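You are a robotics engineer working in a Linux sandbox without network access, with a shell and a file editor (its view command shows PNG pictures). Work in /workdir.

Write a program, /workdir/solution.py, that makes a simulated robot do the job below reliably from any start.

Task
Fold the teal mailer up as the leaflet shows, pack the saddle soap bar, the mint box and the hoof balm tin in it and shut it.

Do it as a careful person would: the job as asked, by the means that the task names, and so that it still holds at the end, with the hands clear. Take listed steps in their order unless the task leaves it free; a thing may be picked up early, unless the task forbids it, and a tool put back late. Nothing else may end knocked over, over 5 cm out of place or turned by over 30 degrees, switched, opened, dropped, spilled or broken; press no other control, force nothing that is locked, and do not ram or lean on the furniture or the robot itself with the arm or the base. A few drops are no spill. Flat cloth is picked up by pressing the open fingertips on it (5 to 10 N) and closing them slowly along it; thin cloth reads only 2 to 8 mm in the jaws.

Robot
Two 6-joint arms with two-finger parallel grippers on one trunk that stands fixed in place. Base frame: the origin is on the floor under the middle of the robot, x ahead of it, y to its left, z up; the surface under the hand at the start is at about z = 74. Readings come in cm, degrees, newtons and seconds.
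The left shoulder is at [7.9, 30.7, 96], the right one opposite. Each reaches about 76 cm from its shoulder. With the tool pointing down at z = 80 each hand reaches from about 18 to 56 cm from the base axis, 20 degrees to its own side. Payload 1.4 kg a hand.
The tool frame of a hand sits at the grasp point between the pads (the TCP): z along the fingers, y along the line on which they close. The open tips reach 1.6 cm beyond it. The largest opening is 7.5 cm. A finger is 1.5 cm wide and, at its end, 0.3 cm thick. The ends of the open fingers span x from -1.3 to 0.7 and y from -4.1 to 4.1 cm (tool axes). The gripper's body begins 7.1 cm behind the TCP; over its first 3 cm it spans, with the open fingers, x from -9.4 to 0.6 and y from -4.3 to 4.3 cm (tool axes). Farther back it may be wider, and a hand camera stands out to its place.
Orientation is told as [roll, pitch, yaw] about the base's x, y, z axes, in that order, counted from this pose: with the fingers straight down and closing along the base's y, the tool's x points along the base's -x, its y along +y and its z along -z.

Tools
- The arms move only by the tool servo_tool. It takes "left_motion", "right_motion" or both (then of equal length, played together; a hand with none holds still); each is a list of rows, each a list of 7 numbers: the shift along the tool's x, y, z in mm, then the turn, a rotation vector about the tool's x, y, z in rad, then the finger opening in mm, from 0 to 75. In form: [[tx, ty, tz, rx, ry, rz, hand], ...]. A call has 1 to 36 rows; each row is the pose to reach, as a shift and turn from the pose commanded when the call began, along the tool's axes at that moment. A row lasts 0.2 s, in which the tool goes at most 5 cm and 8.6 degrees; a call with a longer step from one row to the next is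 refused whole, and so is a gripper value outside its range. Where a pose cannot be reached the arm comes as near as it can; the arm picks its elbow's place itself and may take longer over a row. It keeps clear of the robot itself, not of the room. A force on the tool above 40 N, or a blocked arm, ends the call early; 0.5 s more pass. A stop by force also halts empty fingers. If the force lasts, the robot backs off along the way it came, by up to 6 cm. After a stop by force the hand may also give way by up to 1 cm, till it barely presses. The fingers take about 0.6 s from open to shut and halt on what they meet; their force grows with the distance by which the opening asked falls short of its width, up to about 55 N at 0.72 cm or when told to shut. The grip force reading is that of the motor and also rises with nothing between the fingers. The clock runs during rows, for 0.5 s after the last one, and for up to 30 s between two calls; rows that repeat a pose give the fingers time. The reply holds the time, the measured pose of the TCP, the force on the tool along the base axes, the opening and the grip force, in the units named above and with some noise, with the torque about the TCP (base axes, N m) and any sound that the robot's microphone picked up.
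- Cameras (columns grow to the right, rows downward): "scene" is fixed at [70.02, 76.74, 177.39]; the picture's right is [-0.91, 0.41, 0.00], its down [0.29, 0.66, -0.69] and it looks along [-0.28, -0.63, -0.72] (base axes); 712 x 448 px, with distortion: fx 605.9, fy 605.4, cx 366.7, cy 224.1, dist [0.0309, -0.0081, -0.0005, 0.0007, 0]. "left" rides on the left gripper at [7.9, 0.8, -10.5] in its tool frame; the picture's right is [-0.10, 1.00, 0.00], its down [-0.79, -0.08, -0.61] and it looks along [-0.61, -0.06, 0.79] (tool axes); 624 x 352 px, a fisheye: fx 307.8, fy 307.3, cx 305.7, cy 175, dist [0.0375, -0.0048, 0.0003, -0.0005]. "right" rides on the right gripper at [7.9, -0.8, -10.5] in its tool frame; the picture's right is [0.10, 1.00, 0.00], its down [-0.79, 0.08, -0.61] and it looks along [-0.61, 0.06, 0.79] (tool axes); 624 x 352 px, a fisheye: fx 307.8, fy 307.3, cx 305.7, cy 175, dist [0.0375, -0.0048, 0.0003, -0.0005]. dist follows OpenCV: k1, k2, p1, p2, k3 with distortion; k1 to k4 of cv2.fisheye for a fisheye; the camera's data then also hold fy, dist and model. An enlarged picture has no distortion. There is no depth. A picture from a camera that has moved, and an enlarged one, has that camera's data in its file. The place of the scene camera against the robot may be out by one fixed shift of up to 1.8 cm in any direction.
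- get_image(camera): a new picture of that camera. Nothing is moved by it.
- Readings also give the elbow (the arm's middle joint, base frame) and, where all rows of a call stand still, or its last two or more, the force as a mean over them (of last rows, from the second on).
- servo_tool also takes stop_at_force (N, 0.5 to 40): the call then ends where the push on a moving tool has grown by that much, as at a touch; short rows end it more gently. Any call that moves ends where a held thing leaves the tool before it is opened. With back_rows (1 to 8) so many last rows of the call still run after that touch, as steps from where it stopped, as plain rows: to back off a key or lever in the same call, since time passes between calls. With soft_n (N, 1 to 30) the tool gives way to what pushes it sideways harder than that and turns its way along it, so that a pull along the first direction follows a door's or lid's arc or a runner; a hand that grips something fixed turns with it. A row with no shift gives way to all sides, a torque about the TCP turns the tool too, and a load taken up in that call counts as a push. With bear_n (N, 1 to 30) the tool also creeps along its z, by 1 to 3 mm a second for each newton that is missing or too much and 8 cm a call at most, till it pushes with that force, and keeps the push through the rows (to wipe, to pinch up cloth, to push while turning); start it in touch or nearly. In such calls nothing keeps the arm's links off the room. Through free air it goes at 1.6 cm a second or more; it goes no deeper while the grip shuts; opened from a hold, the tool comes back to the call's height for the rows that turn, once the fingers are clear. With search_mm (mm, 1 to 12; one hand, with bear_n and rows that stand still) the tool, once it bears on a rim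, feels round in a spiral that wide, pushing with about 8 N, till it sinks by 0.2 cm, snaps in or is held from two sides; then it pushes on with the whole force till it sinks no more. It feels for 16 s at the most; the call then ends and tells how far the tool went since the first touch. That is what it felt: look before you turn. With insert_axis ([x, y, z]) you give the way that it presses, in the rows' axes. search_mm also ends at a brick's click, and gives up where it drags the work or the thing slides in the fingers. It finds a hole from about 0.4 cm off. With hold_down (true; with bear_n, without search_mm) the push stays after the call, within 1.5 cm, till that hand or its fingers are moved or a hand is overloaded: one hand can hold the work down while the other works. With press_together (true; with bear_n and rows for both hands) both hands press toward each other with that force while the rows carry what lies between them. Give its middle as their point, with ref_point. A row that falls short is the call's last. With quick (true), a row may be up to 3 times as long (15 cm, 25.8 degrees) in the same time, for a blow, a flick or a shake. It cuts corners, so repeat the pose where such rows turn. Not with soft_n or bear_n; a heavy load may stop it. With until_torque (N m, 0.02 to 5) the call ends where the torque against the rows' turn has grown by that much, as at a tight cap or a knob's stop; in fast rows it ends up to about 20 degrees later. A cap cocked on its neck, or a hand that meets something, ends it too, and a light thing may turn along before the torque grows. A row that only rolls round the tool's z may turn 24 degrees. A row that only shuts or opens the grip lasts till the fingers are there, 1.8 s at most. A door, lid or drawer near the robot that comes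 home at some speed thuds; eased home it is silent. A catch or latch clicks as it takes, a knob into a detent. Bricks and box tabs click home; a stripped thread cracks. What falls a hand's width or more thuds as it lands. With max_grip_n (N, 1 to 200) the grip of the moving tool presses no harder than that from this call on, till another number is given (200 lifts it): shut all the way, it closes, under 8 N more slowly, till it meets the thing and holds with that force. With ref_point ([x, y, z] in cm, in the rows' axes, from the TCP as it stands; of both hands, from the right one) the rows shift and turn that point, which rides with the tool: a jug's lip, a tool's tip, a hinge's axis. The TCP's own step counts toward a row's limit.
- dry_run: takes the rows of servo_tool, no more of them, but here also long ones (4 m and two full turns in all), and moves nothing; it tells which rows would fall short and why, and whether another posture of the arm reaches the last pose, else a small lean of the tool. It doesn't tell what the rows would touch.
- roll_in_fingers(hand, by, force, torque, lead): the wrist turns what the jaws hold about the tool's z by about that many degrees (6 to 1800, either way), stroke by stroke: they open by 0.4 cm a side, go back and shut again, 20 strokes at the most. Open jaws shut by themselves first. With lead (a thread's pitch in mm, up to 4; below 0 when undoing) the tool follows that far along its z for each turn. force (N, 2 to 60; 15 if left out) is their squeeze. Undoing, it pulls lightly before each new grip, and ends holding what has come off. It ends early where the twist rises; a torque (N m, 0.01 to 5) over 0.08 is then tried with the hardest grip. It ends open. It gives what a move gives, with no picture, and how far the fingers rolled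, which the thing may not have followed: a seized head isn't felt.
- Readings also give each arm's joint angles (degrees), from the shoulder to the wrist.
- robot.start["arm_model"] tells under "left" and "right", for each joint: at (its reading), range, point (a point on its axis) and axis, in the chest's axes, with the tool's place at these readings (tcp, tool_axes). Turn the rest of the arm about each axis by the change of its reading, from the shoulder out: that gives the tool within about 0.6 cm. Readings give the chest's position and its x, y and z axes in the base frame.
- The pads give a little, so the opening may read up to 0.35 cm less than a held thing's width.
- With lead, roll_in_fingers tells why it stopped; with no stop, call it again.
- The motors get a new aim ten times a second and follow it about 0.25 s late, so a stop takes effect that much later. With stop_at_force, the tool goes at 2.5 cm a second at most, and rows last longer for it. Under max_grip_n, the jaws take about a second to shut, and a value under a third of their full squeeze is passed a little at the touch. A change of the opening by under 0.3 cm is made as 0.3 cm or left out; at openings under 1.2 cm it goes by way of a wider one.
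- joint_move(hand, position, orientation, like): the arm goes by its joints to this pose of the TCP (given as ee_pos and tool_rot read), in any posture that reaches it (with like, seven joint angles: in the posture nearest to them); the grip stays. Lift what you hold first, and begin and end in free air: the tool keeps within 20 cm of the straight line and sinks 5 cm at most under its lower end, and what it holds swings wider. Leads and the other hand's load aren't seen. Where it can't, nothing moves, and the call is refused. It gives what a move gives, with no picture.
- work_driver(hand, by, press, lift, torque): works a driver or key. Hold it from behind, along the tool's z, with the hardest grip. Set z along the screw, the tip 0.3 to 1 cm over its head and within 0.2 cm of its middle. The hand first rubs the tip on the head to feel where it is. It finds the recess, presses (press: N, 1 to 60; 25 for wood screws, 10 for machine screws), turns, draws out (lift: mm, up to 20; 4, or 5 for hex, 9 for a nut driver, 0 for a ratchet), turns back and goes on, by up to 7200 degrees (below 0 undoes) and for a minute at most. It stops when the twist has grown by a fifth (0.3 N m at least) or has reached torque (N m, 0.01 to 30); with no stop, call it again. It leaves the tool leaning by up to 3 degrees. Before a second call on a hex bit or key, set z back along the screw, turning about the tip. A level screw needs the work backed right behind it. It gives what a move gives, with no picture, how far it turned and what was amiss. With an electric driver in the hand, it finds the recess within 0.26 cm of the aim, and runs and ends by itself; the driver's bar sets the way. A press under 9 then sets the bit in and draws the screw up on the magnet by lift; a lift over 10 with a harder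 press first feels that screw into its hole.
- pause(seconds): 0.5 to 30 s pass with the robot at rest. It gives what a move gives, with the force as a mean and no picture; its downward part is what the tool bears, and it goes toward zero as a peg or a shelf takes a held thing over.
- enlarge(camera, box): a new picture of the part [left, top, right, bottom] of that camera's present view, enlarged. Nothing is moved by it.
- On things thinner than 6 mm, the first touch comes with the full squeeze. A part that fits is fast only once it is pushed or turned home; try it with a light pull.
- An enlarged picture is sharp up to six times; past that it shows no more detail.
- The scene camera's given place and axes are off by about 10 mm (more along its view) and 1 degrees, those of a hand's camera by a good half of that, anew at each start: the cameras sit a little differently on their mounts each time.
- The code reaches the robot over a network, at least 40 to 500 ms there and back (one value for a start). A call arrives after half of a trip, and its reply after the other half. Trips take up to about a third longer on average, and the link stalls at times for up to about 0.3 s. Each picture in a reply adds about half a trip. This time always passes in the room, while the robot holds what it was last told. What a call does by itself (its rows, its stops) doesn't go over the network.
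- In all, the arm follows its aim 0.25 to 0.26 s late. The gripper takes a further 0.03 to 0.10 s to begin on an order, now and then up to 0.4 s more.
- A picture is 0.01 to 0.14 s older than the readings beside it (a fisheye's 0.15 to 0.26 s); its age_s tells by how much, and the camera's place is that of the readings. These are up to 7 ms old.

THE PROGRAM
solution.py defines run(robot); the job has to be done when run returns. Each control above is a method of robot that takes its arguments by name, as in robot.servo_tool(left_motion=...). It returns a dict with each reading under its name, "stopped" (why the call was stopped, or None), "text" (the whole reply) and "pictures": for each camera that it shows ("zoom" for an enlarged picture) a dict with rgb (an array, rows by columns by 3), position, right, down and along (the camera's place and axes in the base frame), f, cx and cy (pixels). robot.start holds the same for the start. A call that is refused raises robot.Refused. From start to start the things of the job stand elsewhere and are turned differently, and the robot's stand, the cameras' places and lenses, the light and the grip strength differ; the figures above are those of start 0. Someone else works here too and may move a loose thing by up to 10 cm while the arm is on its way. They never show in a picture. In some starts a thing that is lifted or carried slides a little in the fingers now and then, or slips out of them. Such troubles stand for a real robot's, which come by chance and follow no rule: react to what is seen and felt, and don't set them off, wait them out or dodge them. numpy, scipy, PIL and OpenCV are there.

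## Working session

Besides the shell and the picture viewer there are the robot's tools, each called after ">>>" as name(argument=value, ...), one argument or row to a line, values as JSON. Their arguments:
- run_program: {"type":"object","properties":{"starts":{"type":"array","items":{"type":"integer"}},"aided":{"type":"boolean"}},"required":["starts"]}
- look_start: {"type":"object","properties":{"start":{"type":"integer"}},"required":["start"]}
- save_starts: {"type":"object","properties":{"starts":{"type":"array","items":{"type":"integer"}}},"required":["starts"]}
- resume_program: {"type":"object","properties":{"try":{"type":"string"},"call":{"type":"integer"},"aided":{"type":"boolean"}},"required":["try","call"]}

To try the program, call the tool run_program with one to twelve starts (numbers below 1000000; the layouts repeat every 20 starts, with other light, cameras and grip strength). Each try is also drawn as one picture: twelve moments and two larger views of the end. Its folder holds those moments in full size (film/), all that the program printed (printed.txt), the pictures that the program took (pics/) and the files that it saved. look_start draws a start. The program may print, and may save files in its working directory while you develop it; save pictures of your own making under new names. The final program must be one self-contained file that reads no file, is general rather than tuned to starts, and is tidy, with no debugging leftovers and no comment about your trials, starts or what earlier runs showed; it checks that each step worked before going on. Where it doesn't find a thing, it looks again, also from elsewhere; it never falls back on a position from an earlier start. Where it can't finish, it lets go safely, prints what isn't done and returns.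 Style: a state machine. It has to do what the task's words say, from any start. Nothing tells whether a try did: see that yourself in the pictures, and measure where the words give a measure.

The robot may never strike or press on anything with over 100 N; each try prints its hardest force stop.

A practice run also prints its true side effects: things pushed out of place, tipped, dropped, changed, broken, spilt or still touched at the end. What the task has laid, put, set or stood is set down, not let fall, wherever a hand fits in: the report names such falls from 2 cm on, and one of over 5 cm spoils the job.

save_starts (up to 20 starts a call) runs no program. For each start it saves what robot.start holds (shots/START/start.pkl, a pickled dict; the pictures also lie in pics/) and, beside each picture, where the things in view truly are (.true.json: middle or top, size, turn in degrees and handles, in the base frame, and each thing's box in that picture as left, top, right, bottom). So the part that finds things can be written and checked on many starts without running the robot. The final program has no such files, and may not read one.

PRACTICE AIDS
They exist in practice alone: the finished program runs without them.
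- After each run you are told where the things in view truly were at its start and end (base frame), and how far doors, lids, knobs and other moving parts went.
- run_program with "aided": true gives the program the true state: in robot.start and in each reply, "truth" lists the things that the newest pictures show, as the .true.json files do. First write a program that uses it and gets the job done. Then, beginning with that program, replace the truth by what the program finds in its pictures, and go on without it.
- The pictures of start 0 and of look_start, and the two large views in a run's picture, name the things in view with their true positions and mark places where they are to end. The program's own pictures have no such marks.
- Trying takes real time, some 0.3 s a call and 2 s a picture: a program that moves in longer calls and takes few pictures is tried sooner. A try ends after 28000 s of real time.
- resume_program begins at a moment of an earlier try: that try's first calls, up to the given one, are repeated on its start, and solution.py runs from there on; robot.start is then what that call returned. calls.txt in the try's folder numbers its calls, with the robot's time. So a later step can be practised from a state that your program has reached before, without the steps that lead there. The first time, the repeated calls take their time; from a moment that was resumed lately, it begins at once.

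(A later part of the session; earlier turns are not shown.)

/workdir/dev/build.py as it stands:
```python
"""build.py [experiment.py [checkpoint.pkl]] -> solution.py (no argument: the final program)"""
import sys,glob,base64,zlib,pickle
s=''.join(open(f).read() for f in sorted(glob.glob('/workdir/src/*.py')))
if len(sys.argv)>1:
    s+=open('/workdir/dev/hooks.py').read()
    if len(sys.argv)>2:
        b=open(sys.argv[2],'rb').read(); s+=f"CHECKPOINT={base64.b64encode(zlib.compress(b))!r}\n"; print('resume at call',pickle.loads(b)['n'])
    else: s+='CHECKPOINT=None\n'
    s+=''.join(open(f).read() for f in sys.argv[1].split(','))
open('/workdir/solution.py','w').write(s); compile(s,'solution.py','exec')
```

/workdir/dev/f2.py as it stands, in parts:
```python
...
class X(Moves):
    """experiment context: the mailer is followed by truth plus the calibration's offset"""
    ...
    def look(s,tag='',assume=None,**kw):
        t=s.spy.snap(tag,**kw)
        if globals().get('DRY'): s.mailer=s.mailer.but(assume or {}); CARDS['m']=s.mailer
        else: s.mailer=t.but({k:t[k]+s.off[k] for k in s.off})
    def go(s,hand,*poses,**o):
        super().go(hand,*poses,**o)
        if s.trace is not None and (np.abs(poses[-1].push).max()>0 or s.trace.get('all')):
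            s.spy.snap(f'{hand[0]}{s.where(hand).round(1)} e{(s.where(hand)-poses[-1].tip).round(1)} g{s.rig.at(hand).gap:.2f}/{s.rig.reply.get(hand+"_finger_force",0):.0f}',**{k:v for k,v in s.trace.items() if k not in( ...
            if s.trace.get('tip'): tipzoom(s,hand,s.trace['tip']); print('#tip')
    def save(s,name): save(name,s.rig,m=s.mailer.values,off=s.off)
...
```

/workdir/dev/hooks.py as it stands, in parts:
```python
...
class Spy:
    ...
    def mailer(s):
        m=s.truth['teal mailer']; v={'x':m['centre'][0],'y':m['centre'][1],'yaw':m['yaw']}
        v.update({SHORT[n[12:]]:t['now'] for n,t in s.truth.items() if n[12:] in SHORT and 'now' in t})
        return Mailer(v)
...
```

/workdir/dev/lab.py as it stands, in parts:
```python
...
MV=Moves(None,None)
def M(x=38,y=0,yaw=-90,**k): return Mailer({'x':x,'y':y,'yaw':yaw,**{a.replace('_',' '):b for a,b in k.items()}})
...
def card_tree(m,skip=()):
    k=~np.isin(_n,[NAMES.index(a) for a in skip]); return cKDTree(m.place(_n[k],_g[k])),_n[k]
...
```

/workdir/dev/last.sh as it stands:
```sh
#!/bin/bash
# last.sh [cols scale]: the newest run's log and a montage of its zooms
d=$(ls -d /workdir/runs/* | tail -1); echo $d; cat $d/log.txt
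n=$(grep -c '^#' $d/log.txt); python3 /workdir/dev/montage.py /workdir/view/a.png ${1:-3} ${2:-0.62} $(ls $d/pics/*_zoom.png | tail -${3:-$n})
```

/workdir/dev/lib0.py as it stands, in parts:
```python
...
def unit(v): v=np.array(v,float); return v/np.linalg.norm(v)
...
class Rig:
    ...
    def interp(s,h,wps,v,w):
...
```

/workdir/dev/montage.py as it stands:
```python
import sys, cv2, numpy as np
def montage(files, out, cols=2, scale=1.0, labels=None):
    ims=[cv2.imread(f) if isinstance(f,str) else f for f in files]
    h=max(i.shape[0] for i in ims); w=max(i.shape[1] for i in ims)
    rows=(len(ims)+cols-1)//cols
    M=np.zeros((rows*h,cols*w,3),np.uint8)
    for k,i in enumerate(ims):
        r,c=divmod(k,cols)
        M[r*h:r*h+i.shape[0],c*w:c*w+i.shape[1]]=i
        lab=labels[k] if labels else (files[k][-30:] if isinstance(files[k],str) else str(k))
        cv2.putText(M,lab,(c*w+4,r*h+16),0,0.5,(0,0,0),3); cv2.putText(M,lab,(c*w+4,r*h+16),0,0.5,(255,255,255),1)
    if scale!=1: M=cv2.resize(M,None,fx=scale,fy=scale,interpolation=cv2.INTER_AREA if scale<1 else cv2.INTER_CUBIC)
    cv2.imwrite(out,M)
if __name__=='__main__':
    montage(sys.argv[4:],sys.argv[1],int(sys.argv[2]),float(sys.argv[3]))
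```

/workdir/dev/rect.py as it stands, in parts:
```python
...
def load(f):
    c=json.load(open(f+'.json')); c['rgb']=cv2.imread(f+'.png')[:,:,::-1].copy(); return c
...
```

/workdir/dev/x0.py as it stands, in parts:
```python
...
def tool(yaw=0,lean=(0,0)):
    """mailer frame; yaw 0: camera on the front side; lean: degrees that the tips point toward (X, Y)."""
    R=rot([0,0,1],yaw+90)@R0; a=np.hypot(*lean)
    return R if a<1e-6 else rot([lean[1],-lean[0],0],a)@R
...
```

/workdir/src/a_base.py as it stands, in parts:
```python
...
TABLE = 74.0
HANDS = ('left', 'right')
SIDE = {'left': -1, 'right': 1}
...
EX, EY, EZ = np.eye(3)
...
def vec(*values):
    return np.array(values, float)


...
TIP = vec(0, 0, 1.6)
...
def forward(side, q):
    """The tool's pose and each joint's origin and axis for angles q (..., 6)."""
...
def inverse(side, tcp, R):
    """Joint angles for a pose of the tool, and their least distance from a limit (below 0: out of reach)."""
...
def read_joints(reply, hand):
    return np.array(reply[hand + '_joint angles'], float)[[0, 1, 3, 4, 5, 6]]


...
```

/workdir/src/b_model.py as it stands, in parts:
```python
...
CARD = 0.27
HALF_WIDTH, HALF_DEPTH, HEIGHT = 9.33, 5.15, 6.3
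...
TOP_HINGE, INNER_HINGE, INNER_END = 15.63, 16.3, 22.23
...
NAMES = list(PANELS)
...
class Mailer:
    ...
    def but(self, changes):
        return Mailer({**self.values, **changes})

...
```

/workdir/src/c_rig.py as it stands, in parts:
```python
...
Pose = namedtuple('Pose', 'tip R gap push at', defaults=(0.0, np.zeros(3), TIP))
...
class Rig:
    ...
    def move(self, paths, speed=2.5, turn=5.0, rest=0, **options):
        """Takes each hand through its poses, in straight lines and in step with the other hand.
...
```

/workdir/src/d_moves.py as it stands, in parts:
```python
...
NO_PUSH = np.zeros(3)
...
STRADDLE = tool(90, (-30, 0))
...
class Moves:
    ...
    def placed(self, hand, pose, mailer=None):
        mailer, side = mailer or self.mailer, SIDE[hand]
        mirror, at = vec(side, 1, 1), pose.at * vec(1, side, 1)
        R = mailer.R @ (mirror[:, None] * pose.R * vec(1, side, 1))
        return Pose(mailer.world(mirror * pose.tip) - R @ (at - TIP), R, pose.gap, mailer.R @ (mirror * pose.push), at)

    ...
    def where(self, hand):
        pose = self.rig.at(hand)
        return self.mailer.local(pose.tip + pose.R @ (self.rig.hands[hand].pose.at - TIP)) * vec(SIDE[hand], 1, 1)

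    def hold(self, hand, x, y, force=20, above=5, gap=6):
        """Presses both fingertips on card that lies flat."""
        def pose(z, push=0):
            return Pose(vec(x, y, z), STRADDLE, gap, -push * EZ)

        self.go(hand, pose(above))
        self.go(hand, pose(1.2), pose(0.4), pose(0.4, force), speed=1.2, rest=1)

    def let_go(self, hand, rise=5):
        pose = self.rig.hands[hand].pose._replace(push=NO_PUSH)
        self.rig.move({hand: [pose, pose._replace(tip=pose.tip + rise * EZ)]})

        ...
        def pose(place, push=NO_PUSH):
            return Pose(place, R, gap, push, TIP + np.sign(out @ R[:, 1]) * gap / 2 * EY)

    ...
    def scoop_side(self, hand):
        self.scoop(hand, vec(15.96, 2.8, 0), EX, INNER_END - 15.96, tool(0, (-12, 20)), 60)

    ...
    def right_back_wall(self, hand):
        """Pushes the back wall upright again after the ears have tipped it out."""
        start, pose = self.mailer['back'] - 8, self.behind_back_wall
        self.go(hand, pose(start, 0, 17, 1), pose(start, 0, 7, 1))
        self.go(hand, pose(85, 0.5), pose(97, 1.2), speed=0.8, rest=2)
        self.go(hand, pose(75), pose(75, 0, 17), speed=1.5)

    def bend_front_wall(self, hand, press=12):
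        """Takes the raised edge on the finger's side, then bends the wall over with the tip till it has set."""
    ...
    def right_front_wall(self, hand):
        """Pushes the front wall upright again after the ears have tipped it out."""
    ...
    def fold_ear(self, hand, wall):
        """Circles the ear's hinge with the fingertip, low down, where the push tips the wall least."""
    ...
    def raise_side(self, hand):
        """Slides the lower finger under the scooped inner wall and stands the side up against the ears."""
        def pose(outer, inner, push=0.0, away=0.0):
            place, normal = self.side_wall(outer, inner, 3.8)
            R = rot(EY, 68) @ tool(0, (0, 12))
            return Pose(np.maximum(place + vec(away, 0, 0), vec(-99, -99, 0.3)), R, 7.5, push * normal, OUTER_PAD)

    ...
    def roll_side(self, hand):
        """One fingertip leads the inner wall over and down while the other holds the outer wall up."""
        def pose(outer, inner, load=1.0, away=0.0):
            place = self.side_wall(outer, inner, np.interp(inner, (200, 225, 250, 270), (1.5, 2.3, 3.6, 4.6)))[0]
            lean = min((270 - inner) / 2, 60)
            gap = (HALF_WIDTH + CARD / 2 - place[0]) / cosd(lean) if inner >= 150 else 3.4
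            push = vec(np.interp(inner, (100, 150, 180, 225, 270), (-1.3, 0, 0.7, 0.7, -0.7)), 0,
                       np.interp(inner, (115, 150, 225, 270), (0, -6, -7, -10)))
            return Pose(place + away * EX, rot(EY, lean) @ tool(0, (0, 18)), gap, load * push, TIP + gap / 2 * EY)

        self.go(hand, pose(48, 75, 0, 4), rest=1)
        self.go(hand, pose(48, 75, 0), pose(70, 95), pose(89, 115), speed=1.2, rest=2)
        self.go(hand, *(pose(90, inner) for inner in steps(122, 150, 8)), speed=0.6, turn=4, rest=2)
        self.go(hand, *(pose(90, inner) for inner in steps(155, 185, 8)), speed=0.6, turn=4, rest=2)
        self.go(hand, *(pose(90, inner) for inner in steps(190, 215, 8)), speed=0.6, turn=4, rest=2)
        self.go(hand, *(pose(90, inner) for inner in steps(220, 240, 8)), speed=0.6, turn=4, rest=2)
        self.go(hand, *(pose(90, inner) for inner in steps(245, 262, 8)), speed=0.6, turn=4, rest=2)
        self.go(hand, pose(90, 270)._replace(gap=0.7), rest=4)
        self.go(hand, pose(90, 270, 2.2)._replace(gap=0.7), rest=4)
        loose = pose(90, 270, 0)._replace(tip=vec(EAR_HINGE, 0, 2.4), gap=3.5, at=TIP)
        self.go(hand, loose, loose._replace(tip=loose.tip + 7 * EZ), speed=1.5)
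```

View /workdir/runs/041_start7/film.png

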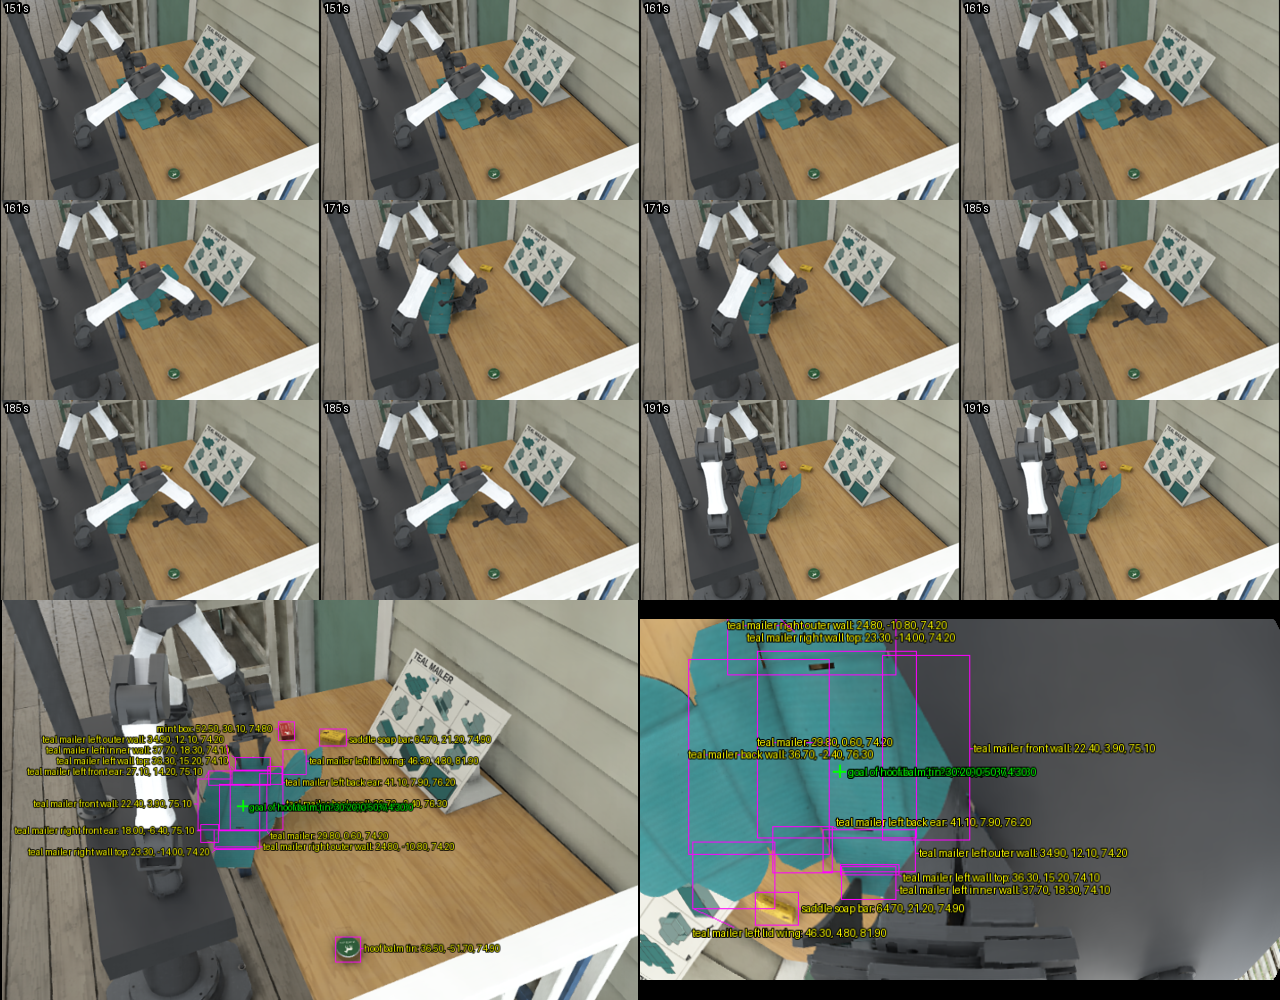

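```bash
cd /workdir
cat runs/040_start7/log.txt | cut -c1-220; ls runs/040_start7; cat dev/dry.py; cat dev/lab.py
```

```text
#97 t203 90 M(37.5,-0.1,-90) tilt2 front=88 back=93 tuck=-1 lbe=-32 lo=1 lt=1 li=1 rbe~-31 rw~15 ? 
#100 t208 f8 t0.5 [-3.2  -1.69  3.18] M(38.0,-0.2,-88) tilt0 front=140 back=93 tuck~-1 lfe=-8 lbe=-32 rfe=-8 rbe~-31 rw~15 ? tuck
#102 t212  M(38.0,-0.2,-88) tilt0 front=79 back=93 tuck=-1 lfe=-1 lbe=-32 rfe=-1 rbe~-31 rw~15 ? 
#105 t227 f8 t10 [-3.78 -0.46  3.76] M(38.0,-0.2,-88) tilt0 front=146 back=93 tuck=-1 lfe=-22 lbe=-32 rfe=-22 rbe~-31 rw~15 ? 
#107 t231  M(38.0,-0.2,-88) tilt0 front=87 back=93 tuck=-1 lfe=-9 lbe=-32 rfe=-9 rbe~-31 rw~15 ? 
#110 t265 f8 t30 [-3.78 -0.14  3.68] M(38.1,-0.2,-88) tilt0 front=148 back=93 tuck=-1 lfe=-28 lbe=-32 rfe=-28 rbe~-31 rw~15 ? 
#112 t269  M(38.1,-0.2,-88) tilt0 front=89 back=93 tuck=-1 lfe=-13 lbe=-32 rfe=-13 rbe~-31 rw~15 ? 
#115 t285 f16 t10 [-3.93  0.48  2.41] M(38.1,-0.2,-88) tilt0 front=161 back=92 tuck~-1 lfe=-73 lbe=-32 rfe=-73 rbe=-31 rw~15 ? tuck
#117 t289  M(38.1,-0.2,-88) tilt0 front=96 back=92 tuck~-1 lfe=-41 lbe=-32 rfe=-41 rbe~-31 rw~15 ? tuck
#120 t305 f24 t10 [-1.66  0.4   0.39] M(38.1,-0.2,-88) tilt0 front=96 back=89 tuck~-1 lfe=-41 lbe=-32 rfe=-41 rbe=-31 rw~15 ? tuck
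#122 t310  M(38.1,-0.2,-88) tilt0 front=68 back=88 tuck~-1 lfe=-41 lbe=-32 lo=-5 lt=2 li=3 rfe=-40 rbe~-31 rw~15 ? tuck
#125 t318  M(38.1,-0.2,-88) tilt0 front~68 back~88 tuck~-1 lfe=-39 lbe=-32 rfe=-39 rbe~-31 rw=15 ? front,back,lid,tuck
#127 t349  M(38.1,-0.2,-88) tilt0 front~68 back~88 tuck~-1 lfe=-39 lbe=-32 rfe=-39 rbe~-31 rw=15 ? front,back,lid,tuck
saved walls call 127
calls.txt
ck_walls.pkl
film
film.png
log.txt
pics
printed.txt
solution.py
"""Runs solution.py on an ideal robot and reports reach margins and clearances."""
import sys,os,pickle,numpy as np
from scipy.spatial import cKDTree
os.makedirs('/tmp/dry',exist_ok=True); os.chdir('/tmp/dry')
G={'__name__':'sol'}; exec(compile(open('/workdir/solution.py').read(),'solution.py','exec'),G); globals().update({k:v for k,v in G.items() if not k.startswith('__')})
def hand_cloud(gap,side):
    P=[]
    for d in (0,.7,1.5,2.5,3.5,4.5,5.5,6.5,7.5,8.7):
        xf=np.interp(d,[0,2,4,6,7.5,8.7],[-.9,-1.6,-2.8,-5.3,-8.5,-9.4])
        for x in np.linspace(xf,.6,2+int((.6-xf)/1.2)):
            for s in (-1,1):
                for t in (0,.3+.22*d): P.append((x,s*(gap/2+t),1.6-d,0,0 if d<3 else 1))
    for d in (8.7,10.2,11.7):
        for x in np.linspace(-9.4,.6,7):
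            for y in np.linspace(-4.3,4.3,7): P.append((x,y,1.6-d,0,2))
    for d in (14,16,18,20): P.append((-4.4,0,1.6-d,3.1,3))
    for t in np.linspace(0,1,6): P.append((-1.5+9.4*t,-.8*side*t,-13.5+3*t,.6+1.2*(t==1),4))
    return np.array(P)
PART=['tip','finger','body','motor','camera','wrist','arm']
def cloud(side,q,gap):
    c=forward(side,q); H=hand_cloud(gap,side); P=[np.c_[c.tcp+H[:,:3]@c.R.T,H[:,3:]]]; _,sh,el,kn,wr,_=c.origins
    P.append([(*wr,4,5),(*kn,4,5),(*(wr+kn)/2,4,5)]); P.append([(*(el+(kn-el)*t),3.8,6) for t in np.linspace(0,1,8)])
    return np.concatenate(P)
def card_cloud(m,names):
    g=np.stack([*np.meshgrid(np.arange(-23,23,.4),np.arange(-12,28,.4))],-1).reshape(-1,2); n=panel_at(g); k=np.isin(n,[NAMES.index(a) for a in names]); g=np.c_[g[k],np.full(k.sum(),CARD/2)]
    return m.place(n[k],g),n[k]
class Fake:
    class Refused(Exception): pass
    def __init__(s,start,state=None):
        s.start=start; s.t=0; s.n=state['n'] if state else 0; s.m=None; s.all=False
        s.aim={h:(state['hands'][h]['aim'] if state else forward(SIDE[h],read_joints(start,h))[:2]) for h in HANDS}; s.gap={h:(state['hands'][h]['pose'][2] if state else 7.5) for h in HANDS}
    def reply(s):
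        r={'time':s.t,'stopped':None,'text':'','pictures':{}}
        for h in HANDS:
            q=inverse(SIDE[h],*s.aim[h])[0]; r[h+'_joint angles']=np.insert(q,2,0); r[h+'_finger_gap']=s.gap[h]
        return r
    def servo_tool(s,**k):
        s.n+=1; a0=dict(s.aim); rows={h:k[h+'_motion'] for h in HANDS if h+'_motion' in k}; n=len(next(iter(rows.values()))); s.t+=n*.2+.7
        for i in range(n):
            for h in rows:
                r=np.array(rows[h][i]); s.aim[h]=(a0[h][0]+a0[h][1]@r[:3]/10,a0[h][1]@rotvec(np.degrees(r[3:6]))); s.gap[h]=r[6]/10
        return s.reply()
    def pause(s,seconds): s.n+=1; s.t+=seconds; return s.reply()
    def enlarge(s,**k): s.n+=1; return s.reply()
play0=Rig.play; CARDS={'m':None,'names':os.environ.get('CARDS','').split(',') if os.environ.get('CARDS') else []}; G['CARDS']=CARDS
def play(rig,steps,**o):
    W={}; n=len(next(iter(steps.values())))
    def low(k,v,i,what):
        if k not in W or v<W[k][0]: W[k]=(v,i,what)
    card=card_cloud(CARDS['m'],CARDS['names']) if CARDS['m'] is not None and CARDS['names'] else None
    tree=card and cKDTree(card[0])
    import copy; twin={h:copy.copy(a) for h,a in rig.hands.items()}
    for i in range(n):
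        C={}; A={h:cloud(a.side,a.aim_at(steps[h][i]) if h in steps else inverse(a.side,*a.aim)[0],a.pose.gap) for h,a in twin.items()}
        for h,a in rig.hands.items():
            p=steps[h][i] if h in steps else a.pose; q,mg=a.joints(p); C[h]=c=cloud(a.side,q,p.gap)
            if h not in steps: continue
            low('reach',mg,i,f'{h[0]} {q.round(0)}')
            k=c[:,4]>0; z=c[k,2]-c[k,3]-TABLE; low('table',z.min(),i,h[0]+PART[int(c[k,4][z.argmin()])])
            for e in (c,A[h]):
                k=e[:,4]<6; d=np.minimum(np.linalg.norm(np.maximum(np.abs(e[k,:3]-vec(0,0,80))-vec(17.3,43,5),0),axis=1),np.hypot(np.maximum(np.hypot(e[k,0]-6,np.abs(e[k,1])-30)-6.5,0),np.maximum(e[k,2]-98,0)))-e[k,3]*np.where(e[k,4]==4,1.28,1); low('platform',d.min(),i,h[0]+PART[int(e[k,4][d.argmin()])])
            if card:
                k=c[:,4]>0; d,j=tree.query(c[k,:3]); d=d-c[k,3]-CARD/2; low('card',d.min(),i,f'{h[0]}{PART[int(c[k,4][d.argmin()])]}/{NAMES[card[1][j[d.argmin()]]]}')
        for key,a,b in (('hands',C['left'],C['right']),('aims',A['left'],A['right']),('aims',C['left'],A['right']),('aims',A['left'],C['right'])):
            d=np.linalg.norm(a[:,None,:3]-b[None,:,:3],axis=-1)-a[:,None,3]-b[None,:,3]; u,v=np.unravel_index(d.argmin(),d.shape); low(key,d.min(),i,PART[int(a[u,4])]+'/'+PART[int(b[v,4])])
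    lim={'reach':8,'table':.25,'platform':1.5,'hands':2.5,'aims':float(os.environ.get('AIMS',2.5)),'card':.4}
    bad=[f'{k} {v:.1f}@{i}/{n} {w}' for k,(v,i,w) in W.items() if v<lim[k]]
    if bad:
        f=sys._getframe(1)
        while f.f_code.co_name in ('move','go','play'): f=f.f_back
        print(f'{f.f_code.co_name}:{f.f_lineno}','; '.join(bad),file=sys.stderr)
    return play0(rig,steps,**o)
Rig.play=play
if __name__=='__main__':
    import zlib,base64
    st=pickle.load(open('/workdir/shots/7/start.pkl','rb')); ck=G.get('CHECKPOINT'); state=ck and pickle.loads(zlib.decompress(base64.b64decode(ck)))
    G['DRY']=True; G["Moves"].where=lambda s,h:s.mailer.local(s.rig.hands[h].pose.tip+s.rig.hands[h].pose.R@(s.rig.hands[h].pose.at-TIP))*vec(SIDE[h],1,1); G["keep_view"]=lambda *a:None
    f=Fake(st,state); G['run'](f); log=open('log.txt').read()
    print('time',round(f.t)); print(log[-700:] if 'Error' in log else log.splitlines()[-2] if 'Setback' in log else 'ok')
import glob,numpy as np
from scipy.spatial import cKDTree
exec(''.join(open(f).read() for f in sorted(glob.glob('/workdir/src/*.py')))); np.set_printoptions(precision=2,suppress=True,linewidth=200)
MV=Moves(None,None)
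def M(x=38,y=0,yaw=-90,**k): return Mailer({'x':x,'y':y,'yaw':yaw,**{a.replace('_',' '):b for a,b in k.items()}})
def margin(pose,m,hand='right',full=False):
    p=MV.placed(hand,pose,m); r=inverse(SIDE[hand],p.tip-p.R@TIP,p.R); return r if full else r[1]
def dense_hand(gap,side=1):
    P=[]
    for d in np.arange(0,8.8,.35):
        xf=np.interp(d,[0,2,4,6,7.5,8.7],[-.8,-1.6,-2.8,-5.3,-8.5,-9.4])
        for x in np.linspace(xf,.6,2+int((.6-xf)/.45)):
            for s in (-1,1):
                for t in (0,.3+.22*d): P.append((x,s*min(gap/2+t,max(4.3,gap/2+.3+.22*min(d,6))),1.6-d,0,0 if d<1.5 else 1))
    for d in np.arange(8.7,11.8,.6):
        for x in np.linspace(-9.4,.6,18):
            for y in np.linspace(-4.3,4.3,15):
                if d<8.8 or x in(-9.4,.6) or abs(y)==4.3: P.append((x,y,1.6-d,0,2))
    for d in (14,15.5,17,18.5,20): P.append((-4.4,0,1.6-d,3.1,3))
    for t in np.linspace(0,1,10): P.append((-1.5+9.4*t,-.8*side*t,-13.5+3*t,.6+1.2*(t==1),4))
    return np.array(P)
_g=np.stack([*np.meshgrid(np.arange(-23,23,.3),np.arange(-12,28,.3))],-1).reshape(-1,2); _n=panel_at(_g); _g,_n=np.c_[_g[_n>=0],np.full((_n>=0).sum(),CARD/2)],_n[_n>=0]
def card_tree(m,skip=()):
    k=~np.isin(_n,[NAMES.index(a) for a in skip]); return cKDTree(m.place(_n[k],_g[k])),_n[k]
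_H={}
def clearance(pose,m,tree,hand='right',tip=False):
    p=MV.placed(hand,pose,m); key=(round(pose.gap,1),hand); H=_H[key] if key in _H else _H.setdefault(key,dense_hand(key[0],SIDE[hand])); H=H if tip else H[H[:,4]>0]
    W=p.tip+(H[:,:3]-TIP)@p.R.T; d,j=tree[0].query(W); d=d-H[:,3]-CARD/2; i=d.argmin(); z=(W[:,2]-H[:,3]-TABLE).min()
    return (round(d[i],2),['tip','finger','body','motor','camera'][int(H[i,4])],NAMES[tree[1][j[i]]]) if d[i]<z else (round(z,2),'','table')
```

```bash
cd /workdir; cat > dev/g18.py <<'E'
@logged
def run(robot):
    x=X(robot); tr=dict(at=(2,0,3),half=14)
    x.bend_front_wall('right'); x.go('right',Pose(vec(20,-7,12),tool(0,(-40,0)),0)); x.look('front',{'front':88,'back':90},**tr); x.save('walls')
    x.let_go('left',10); x.hold('left',3,0,20,above=9); x.look('held',**tr)
    x.fold_ear('right','front'); x.look('',{'right front ear':90,'front':72},**tr)
    x.fold_ear('right','back'); x.look('',{'right back ear':90,'back':72},**tr)
    x.right_back_wall('right'); x.look('',{'back':88},**tr); x.right_front_wall('right');  x.look('',{'front':88},**tr); x.save('upright'); tr=dict(at=(9,0,4),half=14)
    x.go('right',Pose(vec(22,0,8),tool(0,(-30,20)),4)); x.scoop_side('right'); x.look('',{'right inner':12},**tr)
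    if x.mailer['right inner']<5: return
    x.raise_side('right'); x.look('',{'right outer':47,'right top':15,'right inner':15},**tr); x.save('raised'); x.trace=dict(at=(7,0,4),half=9)
    x.roll_side('right'); x.look('',{'right outer':90,'right top':90,'right inner':90},**tr); x.save('rolled')
E
python3 dev/build.py dev/f2.py,dev/g18.py runs/039_start7/ck_back.pkl && python3 dev/dry.py
```

```text
resume at call 94
time 138
okbend_front_wall:717 platform 0.0@8/12 rbody
bend_front_wall:719 platform 1.2@0/28 rbody
fold_ear:749 platform -0.2@4/5 rcamera
fold_ear:750 platform -0.2@1/5 rcamera
right_front_wall:733 platform -0.7@9/10 rcamera
right_front_wall:734 platform 0.9@0/7 rcamera
right_front_wall:735 platform 0.0@1/8 rcamera
run:887 platform 0.8@0/8 rcamera
```

>>> resume_program(
  try="039_start7",
  call=94,
  aided=true,
)

```text
start 7: the program ran to its end; ended at 233 s after 10 calls; force stops 0; side effects: none; picture: runs/042_start7/film.png
truly, at the start (base frame, cm): teal mailer middle [38.3, -1.0, 74.1], turned -90.0 degrees; saddle soap bar middle [64.7, 21.2, 74.9], turned -48.0 degrees; teal mailer inside top [38.7, -1.0, 74.3], turned -90.0 degrees; mint box middle [52.5, 30.1, 74.8], turned 78.0 degrees; hoof balm tin middle [36.5, -51.7, 74.9], turned 162.0 degrees; teal mailer right front ear middle [30.0, -12.2, 74.1], turned to -0.0 degrees (shut 90.0, open 0.0); teal mailer right outer wall middle [38.2, -13.5, 74.1], turned to -0.0 degrees (shut 90.0, open 0.0); teal mailer right wall top middle [38.2, -17.0, 74.1], turned to -0.0 degrees (shut 90.0, open 0.0); teal mailer left front ear middle [30.2, 10.3, 74.1], turned to -0.0 degrees (shut 90.0, open 0.0); teal mailer front wall middle [30.0, -1.0, 74.1], turned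 to 0.0 degrees (shut 90.0, open 0.0); teal mailer right inner wall middle [38.2, -20.4, 74.1], turned to -0.0 degrees (shut 90.0, open 0.0); teal mailer left outer wall middle [38.3, 11.5, 74.1], turned to -0.0 degrees (shut 90.0, open 0.0); teal mailer left wall top middle [38.3, 15.0, 74.1], turned to -0.0 degrees (shut 90.0, open 0.0); teal mailer left inner wall middle [38.4, 18.4, 74.1], turned to -0.0 degrees (shut 90.0, open 0.0); teal mailer right back ear middle [46.4, -12.3, 74.1], turned to 0.0 degrees (shut 90.0, open 0.0); teal mailer left back ear middle [46.5, 10.2, 74.1], turned to 0.0 degrees (shut 90.0, open 0.0)
truly, at the end (base frame, cm): teal mailer middle [38.5, -3.6, 74.2], turned -97.0 degrees; saddle soap bar middle [64.7, 21.2, 74.9], turned -48.0 degrees; teal mailer inside top [38.9, -3.6, 74.3], turned -97.0 degrees; mint box middle [52.5, 30.1, 74.8], turned 78.0 degrees; hoof balm tin middle [36.5, -51.7, 74.9], turned 162.0 degrees; teal mailer back wall middle [44.2, -4.3, 77.3], turned to 79.5 degrees (shut 90.0, open 0.0); teal mailer left back ear middle [46.7, 6.4, 76.9], turned to -31.1 degrees (shut 90.0, open 0.0); teal mailer left outer wall middle [40.1, 8.8, 74.2], turned to 0.2 degrees (shut 90.0, open 0.0); teal mailer front wall middle [33.0, -2.9, 77.2], turned to 82.8 degrees (shut 90.0, open 0.0); teal mailer left front ear middle [34.1, 8.3, 77.1], turned to -8.9 degrees (shut 90.0, open 0.0); teal mailer left lid wing middle [46.7, 6.0, 85.3], turned to -0.1 degrees (shut 90.0, open 0.0); teal mailer lid middle [45.4, -4.4, 85.3], turned to 2.8 degrees (shut 90.0, open 0.0); teal mailer left wall top middle [40.5, 12.3, 74.2], turned to -0.3 degrees (shut 90.0, open 0.0); teal mailer right front ear middle [31.3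, -14.0, 77.1], turned to -8.9 degrees (shut 90.0, open 0.0); teal mailer left inner wall middle [40.9, 15.7, 74.2], turned to 0.3 degrees (shut 90.0, open 0.0); teal mailer right inner wall middle [36.1, -22.8, 74.2], turned to -0.0 degrees (shut 90.0, open 0.0)
truly, parts that move: teal mailer right front ear turns from 90 (shut) to 0 (open) degrees: -0 at the start, -22.5 to -0 on the way, -8.9 at the end; teal mailer right outer wall turns from 90 (shut) to 0 (open) degrees: -0 at the start, -0 to 0.1 on the way, 0.1 at the end; teal mailer right wall top turns from 90 (shut) to 0 (open) degrees: -0 at the start, -0.1 to -0 on the way, -0.1 at the end; teal mailer left front ear turns from 90 (shut) to 0 (open) degrees: -0 at the start, -22.5 to 0.1 on the way, -8.9 at the end; teal mailer front wall turns from 90 (shut) to 0 (open) degrees: 0 at the start, 0 to 146.4 on the way, 82.8 at the end; teal mailer right inner wall turns from 90 (shut) to 0 (open) degrees: -0 at the start, -0.1 to -0 on the way, -0 at the end; teal mailer left outer wall turns from 90 (shut) to 0 (open) degrees: -0 at the start, -0 to 0.3 on the way, 0.2 at the end; teal mailer left wall top turns from 90 (shut) to 0 (open) degrees: -0 at the start, -0.3 to -0 on the way, -0.3 at the end
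```

```bash
cd /workdir; dev/last.sh 5 0.42
```

```text
/workdir/runs/042_start7
#101 t223 front M(37.6,-0.2,-89) tilt0 front~18 back~155 tuck~-2 lfe=-9 lbe=-32 rfe=-9 rbe~-31 rw=15 ? front,back,lid,tuck
saved walls call 101
   ! 104 stopped in row 17 (left hand): the arm was blocked (forearm on something outside); the commanded pose is now the measured one []
^^
  File "solution.py", line 871, in go
    super().go(hand,*poses,**o)
    ~~~~~~~~~~^^^^^^^^^^^^^^^^^
  File "solution.py", line 595, in go
    self.rig.move({hand: [self.placed(hand, pose) for pose in poses]}, **options)
    ~~~~~~~~~~~~~^^^^^^^^^^^^^^^^^^^^^^^^^^^^^^^^^^^^^^^^^^^^^^^^^^^^^^^^^^^^^^^^
  File "solution.py", line 519, in move
    self.play({hand: poses + poses[-1:] * rest for hand, poses in steps.items()}, **options)
    ~~~~~~~~~^^^^^^^^^^^^^^^^^^^^^^^^^^^^^^^^^^^^^^^^^^^^^^^^^^^^^^^^^^^^^^^^^^^^^^^^^^^^^^^
  File "solution.py", line 533, in play
    self.send(rows[first:first + ROWS_IN_CALL], options)
    ~~~~~~~~~^^^^^^^^^^^^^^^^^^^^^^^^^^^^^^^^^^^^^^^^^^^
  File "solution.py", line 544, in send
    raise Setback(trouble)
<run_path>.Setback: stopped in row 17 (left hand): the arm was blocked (forearm on something outside); the commanded pose is now the measured one
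```

View /workdir/view/a.png

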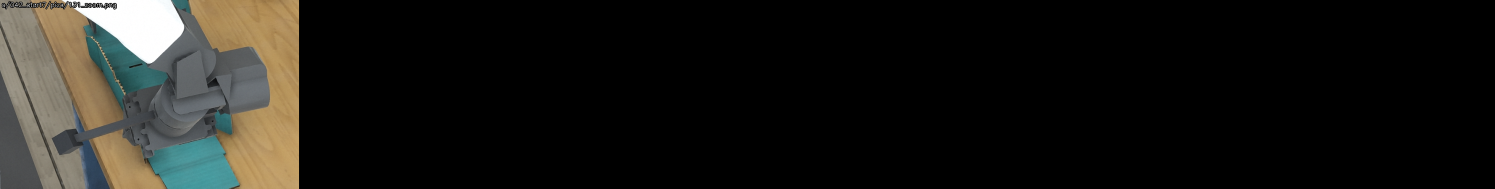

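```bash
cd /workdir; ls runs/042_start7/film; python3 -c "
from PIL import Image
import glob
f=sorted(glob.glob('runs/042_start7/film/*.png'))
im=Image.open(f[-1]); print(im.size)
w,h=im.size
im.crop((int(w*.1),0,int(w*.7),int(h*.85))).resize((int(w*.6*2.2),int(h*.85*2.2)),Image.LANCZOS).save('view/b.png')"
```

```text
00_195s.png
01_195s.png
02_206s.png
03_206s.png
04_206s.png
05_218s.png
06_218s.png
07_233s.png
08_233s.png
09_233s.png
10_233s.png
11_233s.png
(640, 400)
```

View /workdir/view/b.png

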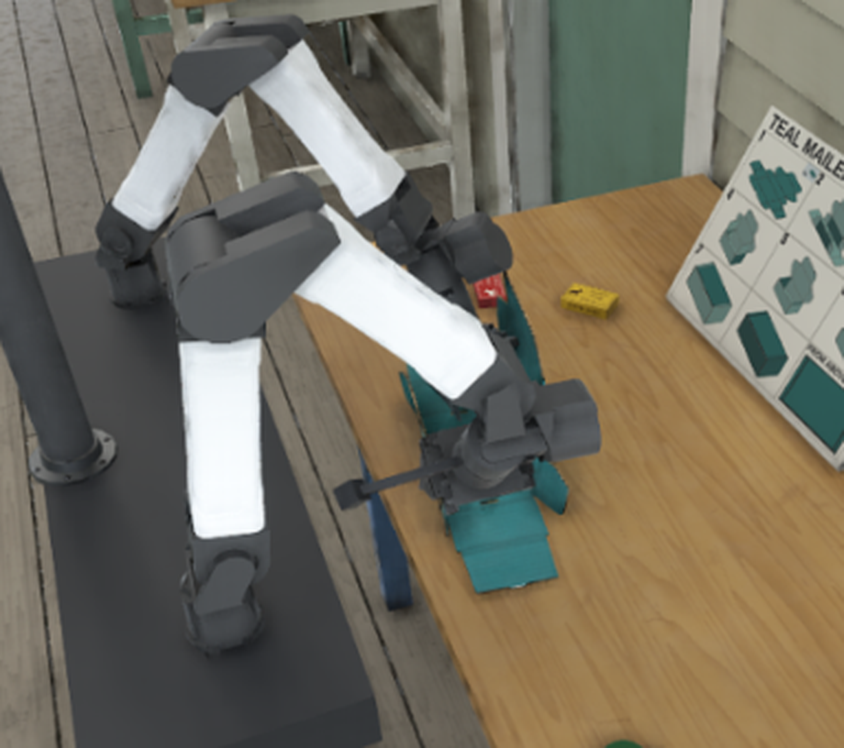

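```bash
cd /workdir; cat > dev/body.py <<'E'
# collision cloud of an arm: x,y,z,radius,part
PART=['tip','finger','body','motor','camera','wrist','arm']
_HC={}
def hand_cloud(gap,side,fine=False):
    key=(round(gap,1),side,fine)
    if key in _HC: return _HC[key]
    P=[]; s1,s2=(.4,.5) if fine else (.9,1.3)
    for d in np.linspace(0,8.7,1+int(8.7/s1)):
        xf=np.interp(d,[0,2,4,6,7.5,8.7],[-.8,-1.6,-2.8,-5.3,-8.5,-9.4])
        for x in np.linspace(xf,.6,2+int((.6-xf)/s2)):
            for s in (-1,1):
                for t in (0,.3+.22*d): P.append((x,s*min(gap/2+t,max(4.3,gap/2+.3+.22*min(d,6))),1.6-d,0,0 if d<(1.5 if fine else 3) else 1))
    for d in np.linspace(8.7,11.7,1+int(3/s2)):
        for x in np.linspace(-9.4,.6,1+int(10/s2)):
            for y in np.linspace(-4.3,4.3,1+int(8.6/s2)):
                if d<8.8 or x in(-9.4,.6) or abs(y)==4.3: P.append((x,y,1.6-d,0,2))
    for d in (14,15.5,17,18.2): P.append((-4.4,0,1.6-d,3.1,3))
    for t in np.linspace(0,1,10 if fine else 6): P.append((-1.5+9.4*t,-.8*side*t,-13.5+3*t,.6+1.2*(t==1),4))
    _HC[key]=np.array(P); return _HC[key]
def cloud(side,q,gap,fine=False):
    c=forward(side,q); H=hand_cloud(gap,side,fine); P=[np.c_[c.tcp+H[:,:3]@c.R.T,H[:,3:]]]; _,sh,el,kn,wr,_=c.origins; out=-side*c.axes[4]; ax=c.axes[3]
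    P.append([(*wr,3.5,5),(*(wr+3*out),3.6,5),(*(wr+5.3*out),3.6,5),(*((wr+kn)/2+2.5*out),2.5,5),(*(wr+kn)/2,3,5),(*(kn+1.2*ax),3.5,5),(*(kn-1.2*ax),3.5,5)])
    e=el+6*unit(np.cross(kn-el,ax)*-1)*0
    P.append([(*(el+(kn-el)*t),3.8,6) for t in np.linspace(.1,.9,8)])
    return np.concatenate(P)
E
python3 - <<'E'
import re
s=open('/workdir/dev/dry.py').read()
a=s.index('def hand_cloud'); b=s.index('def card_cloud')
s=s[:a]+"exec(open('/workdir/dev/body.py').read())\n"+s[b:]
open('/workdir/dev/dry.py','w').write(s)
s=open('/workdir/dev/lab.py').read()
a=s.index('def dense_hand'); b=s.index('_g=np.stack')
s=s[:a]+"exec(open('/workdir/dev/body.py').read())\n"+s[b:s.index('_H={}')]+'''def room(c):
    k=c[:,4]<6; e=c[k]
    return (np.minimum(np.linalg.norm(np.maximum(np.abs(e[:,:3]-vec(0,0,80))-vec(17.3,43,5),0),axis=1),np.hypot(np.maximum(np.hypot(e[:,0]-6,np.abs(e[:,1])-30)-6.5,0),np.maximum(e[:,2]-98,0)))-e[:,3]*np.where(e[:,4]==4,1.28,1)).min()
def body(pose,m,hand='right',fine=True):
    p=MV.placed(hand,pose,m); q,mg=inverse(SIDE[hand],p.tip-p.R@TIP,p.R); return cloud(SIDE[hand],q,pose.gap,fine),mg
def clearance(pose,m,tree,hand='right',tip=False):
    c,_=body(pose,m,hand); H=c if tip else c[c[:,4]>0]
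    d,j=tree[0].query(H[:,:3]); d=d-H[:,3]-CARD/2; i=d.argmin(); z=(H[:,2]-H[:,3]-TABLE).min()
    return (round(d[i],2),PART[int(H[i,4])],NAMES[tree[1][j[i]]]) if d[i]<z else (round(z,2),'','table')
def apart(a,b):
    d,j=cKDTree(b[b[:,3]==0,:3]).query(a[:,:3]); r=(d-a[:,3]).min(); bb=b[b[:,3]>0]
    return min(r,(np.linalg.norm(a[:,None,:3]-bb[None,:,:3],axis=-1)-a[:,None,3]-bb[None,:,3]).min())
'''
open('/workdir/dev/lab.py','w').write(s)
E
cat > /tmp/ov.py <<'E'
exec(open('/workdir/dev/lab.py').read()); import pickle
out=[]
for n in (7,3):
    st=pickle.load(open(f'/workdir/shots/{n}/start.pkl','rb')); p=st['pictures']['scene']; im=cv2.resize(np.array(p['rgb']),None,fx=3,fy=3,interpolation=cv2.INTER_CUBIC); U=[]
    for h in HANDS:
        c=cloud(SIDE[h],read_joints(st,h),7.5); d=c[:,:3]-p['position']; z=d@p['along']; u=3*(p['cx']+.5+p['f']*(d@p['right'])/z); v=3*(p['cy']+.5+p['f']*(d@p['down'])/z)
        for a,b,r in zip(u,v,3*p['f']*c[:,3]/z): cv2.circle(im,(int(a),int(b)),int(r),(255,0,0),1)
        if h=='left': U=(u.mean(),v.mean())
    out.append(im[max(0,int(U[1])-420):int(U[1])+180,max(0,int(U[0])-300):int(U[0])+300])
h=min(o.shape[0] for o in out); cv2.imwrite('/workdir/view/b.png',np.hstack([o[:h] for o in out])[...,::-1])
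E
python3 /tmp/ov.py
```

```text
(no output)
```

View /workdir/view/b.png

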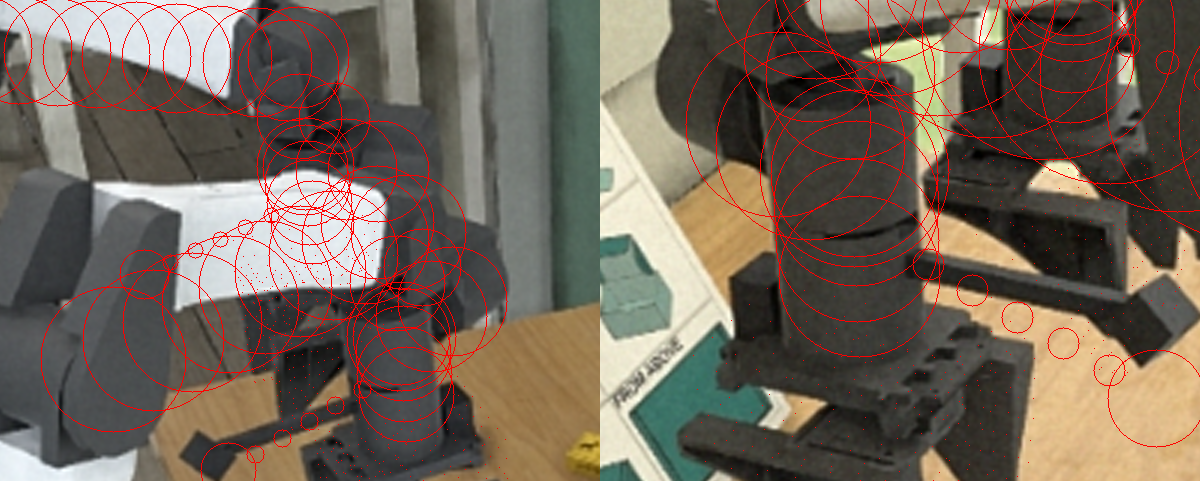

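```bash
cd /workdir; sed -i 's/(\*(wr+5.3\*out),3.6,5)/(*(wr+5.8*out),3.7,5)/; /e=el+6\*unit/d' dev/body.py
cat > /tmp/opt_hold.py <<'E'
exec(open('/workdir/dev/lab.py').read())
from scipy.optimize import differential_evolution as de
import sys
def search(states,bounds,others=[],x=38,tag=''):
    ms=[M(x=x,**s) for s in states]; trees=[card_tree(m,('base',)) for m in ms]; oc=[body(p,ms[0],'right',False)[0] for p in others]
    def parts(v):
        p=Pose(vec(v[0],v[1],.4),tool(v[4],(v[2],v[3])),0); c,mg=body(p,ms[0],'left',False)
        cl=min(((t[0].query(c[:,:3])[0]-c[:,3]-CARD/2)-np.where(c[:,4]>4,1,0)).min() for t in trees)
        k=c[:,4]>0
        return dict(card=cl,table=(c[k,2]-c[k,3]-TABLE).min()+.5,room=room(c)-1,reach=mg/5,hands=min([apart(c,o) for o in oc]+[9])-2)
    r=de(lambda v:-min(parts(v).values()),bounds,maxiter=25,popsize=9,seed=1,polish=False,tol=.001)
    print(tag,r.x.round(1),{k:round(float(a),1) for k,a in parts(r.x).items()})
E
cat > /tmp/o1.py <<'E'
exec(open('/tmp/opt_hold.py').read())
B=[(-3,8),(-4.3,4.3),(-60,10),(-15,50),(-40,150)]
search([dict(front=95,back=95,lid=3),dict(front=90,back=92,left_outer=90,left_top=90,left_inner=90)],B,[Pose(vec(9,0,1.5),tool(0,(0,18)),2)],tag='box')
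search([dict(front=20,back=a,lid=0,right_wing=15) for a in (90,110,130,150)],[(-3,8.5),(-4.5,4.3),(-70,10),(-15,60),(-60,150)],[],tag='back150')
search([dict(front=20,back=a,lid=0,right_wing=15) for a in (90,110,130)],[(-3,8.5),(-4.5,4.3),(-70,10),(-15,60),(-60,150)],[],tag='back130')
search([dict(front=a,back=92,lid=0,left_back_ear=-25) for a in (90,120,150)],[(-3,8.5),(0,4.3),(-70,10),(-15,60),(-60,150)],[],tag='front150')
E
time python3 /tmp/o1.py
```

```text
box [  2.7   4.1 -27.5  33.   83.5] {'card': 0.1, 'table': 2.9, 'room': 10.2, 'reach': 9.4, 'hands': 0.3}
back150 [  7.9  -4.  -62.2  14.3  -8.6] {'card': 0.3, 'table': 0.9, 'room': 3.2, 'reach': 6.5, 'hands': 7.0}
back130 [  7.7  -3.1 -14.8  48.6 -56.6] {'card': 0.6, 'table': 2.4, 'room': 1.4, 'reach': 3.3, 'hands': 7.0}
front150 [-1.   3.9 -1.6 26.8 89.1] {'card': 0.7, 'table': 3.8, 'room': 12.9, 'reach': 8.7, 'hands': 7.0}
real	0m33.564s
user	0m33.274s
sys	0m0.072s
```

```bash
cd /workdir; python3 - <<'E'
s=open('src/d_moves.py').read()
s=s.replace('''    def let_go(self''','''    def clasp(self, hand, x=5.0, force=18):
        """Pinches the front wall, which holds it upright, and presses the mailer down by it."""
        def pose(away, gap, push=0):
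            return Pose(vec(x, -HALF_DEPTH, 1.8) - away * STRADDLE[:, 2], STRADDLE, gap, -push * EZ)

        self.go(hand, pose(9, 5))
        self.go(hand, pose(0, 5), speed=1.5, rest=1)
        self.go(hand, pose(0, 2), pose(0, 0), speed=0.6, rest=3)
        self.go(hand, pose(0, 0, force), rest=1)

    def unclasp(self, hand):
        pose = self.rig.hands[hand].pose._replace(push=NO_PUSH)
        free = pose._replace(gap=5)
        self.rig.move({hand: [pose, free, free, free._replace(tip=free.tip - 9 * free.R[:, 2])]}, speed=1.5)

    def let_go(self''')
s=s.replace("vec(15.96, 2.8, 0), EX, INNER_END - 15.96, tool(0, (-12, 20)), 60)","vec(15.96, -2.8, 0), EX, INNER_END - 15.96, tool(0, (-12, 12)), 60)")
open('src/d_moves.py','w').write(s)
E
cat > dev/g19.py <<'E'
@logged
def run(robot):
    x=X(robot); tr=dict(at=(2,0,3),half=14); x.mailer=x.mailer.but({'front':86,'back':92})
    if globals().get('DRY'): CARDS['m']=x.mailer
    x.let_go('left',10); x.go('left',Pose(vec(16,-5,12),STRADDLE,5)); x.clasp('left'); x.look('held',**tr); x.mailer=x.mailer.but({'front':90,'back':90}); x.save('held')
    x.fold_ear('right','front'); x.look('',{'right front ear':90},**tr); x.mailer=x.mailer.but({'front':90,'back':90})
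    x.fold_ear('right','back'); x.look('',{'right back ear':90,'back':72},**tr); x.mailer=x.mailer.but({'front':90,'back':72})
    x.right_back_wall('right'); x.look('',{'back':90},**tr); x.save('upright'); tr=dict(at=(9,0,4),half=14)
    x.go('right',Pose(vec(22,0,8),tool(0,(-30,15)),4)); x.scoop_side('right'); x.look('',{'right inner':12},**tr)
    if x.mailer['right inner']<5: return
    x.raise_side('right'); x.look('',{'right outer':47,'right top':15,'right inner':15},**tr); x.save('raised'); x.trace=dict(at=(7,0,4),half=9)
    x.roll_side('right'); x.look('',{'right outer':90,'right top':90,'right inner':90},**tr); x.save('rolled')
E
python3 dev/build.py dev/f2.py,dev/g19.py runs/042_start7/ck_walls.pkl && CARDS='lid,tuck,left wing,right wing' python3 dev/dry.py
```

```text
resume at call 101
time 109
okfold_ear:766 card -0.0@16/17 rbody/right wing
fold_ear:768 card 0.1@0/12 rbody/right wing
right_back_wall:715 card -0.0@5/9 rfinger/right wing
right_back_wall:716 card 0.0@1/9 rfinger/right wing
raise_side:790 card -0.0@24/29 rfinger/right wing
raise_side:792 card 0.0@0/10 rfinger/right wing
roll_side:807 card 0.3@4/7 rfinger/right wing
roll_side:808 card 0.0@0/7 rfinger/right wing
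roll_side:809 card -0.0@0/6 rfinger/right wing
roll_side:810 card -1.5@3/6 rwrist/tuck
roll_side:811 card -1.8@0/5 rwrist/tuck
roll_side:812 card -1.8@0/9 rwrist/tuck
roll_side:814 card -1.8@0/14 rwrist/tuck
```

```bash
cd /workdir; sed -i 's/R = rot(EY, 68) @ tool(0, (0, 12))/R = rot(EY, 68) @ tool(0, (0, 30))/; s/rot(EY, lean) @ tool(0, (0, 18))/rot(EY, lean) @ tool(0, (0, 35))/' src/d_moves.py; python3 dev/build.py dev/f2.py,dev/g19.py runs/042_start7/ck_walls.pkl && CARDS='lid,tuck,left wing,right wing' python3 dev/dry.py
```

```text
resume at call 101
time 109
okfold_ear:766 card -0.0@16/17 rbody/right wing
fold_ear:768 card 0.1@0/12 rbody/right wing
right_back_wall:715 card -0.0@5/9 rfinger/right wing
right_back_wall:716 card 0.0@1/9 rfinger/right wing
roll_side:812 platform -1.4@4/9 rcamera
roll_side:814 platform -0.5@0/14 rcamera
```

```bash
cd /workdir; sed -i 's/pose(90, 270, 2.2)/pose(90, 270, 1.4)/' src/d_moves.py; python3 dev/build.py dev/f2.py,dev/g19.py runs/042_start7/ck_walls.pkl && CARDS='lid,tuck,left wing,right wing' python3 dev/dry.py
```

```text
resume at call 101
time 107
okfold_ear:766 card -0.0@16/17 rbody/right wing
fold_ear:768 card 0.1@0/12 rbody/right wing
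right_back_wall:715 card -0.0@5/9 rfinger/right wing
right_back_wall:716 card 0.0@1/9 rfinger/right wing
roll_side:812 platform 0.8@1/6 rcamera
```

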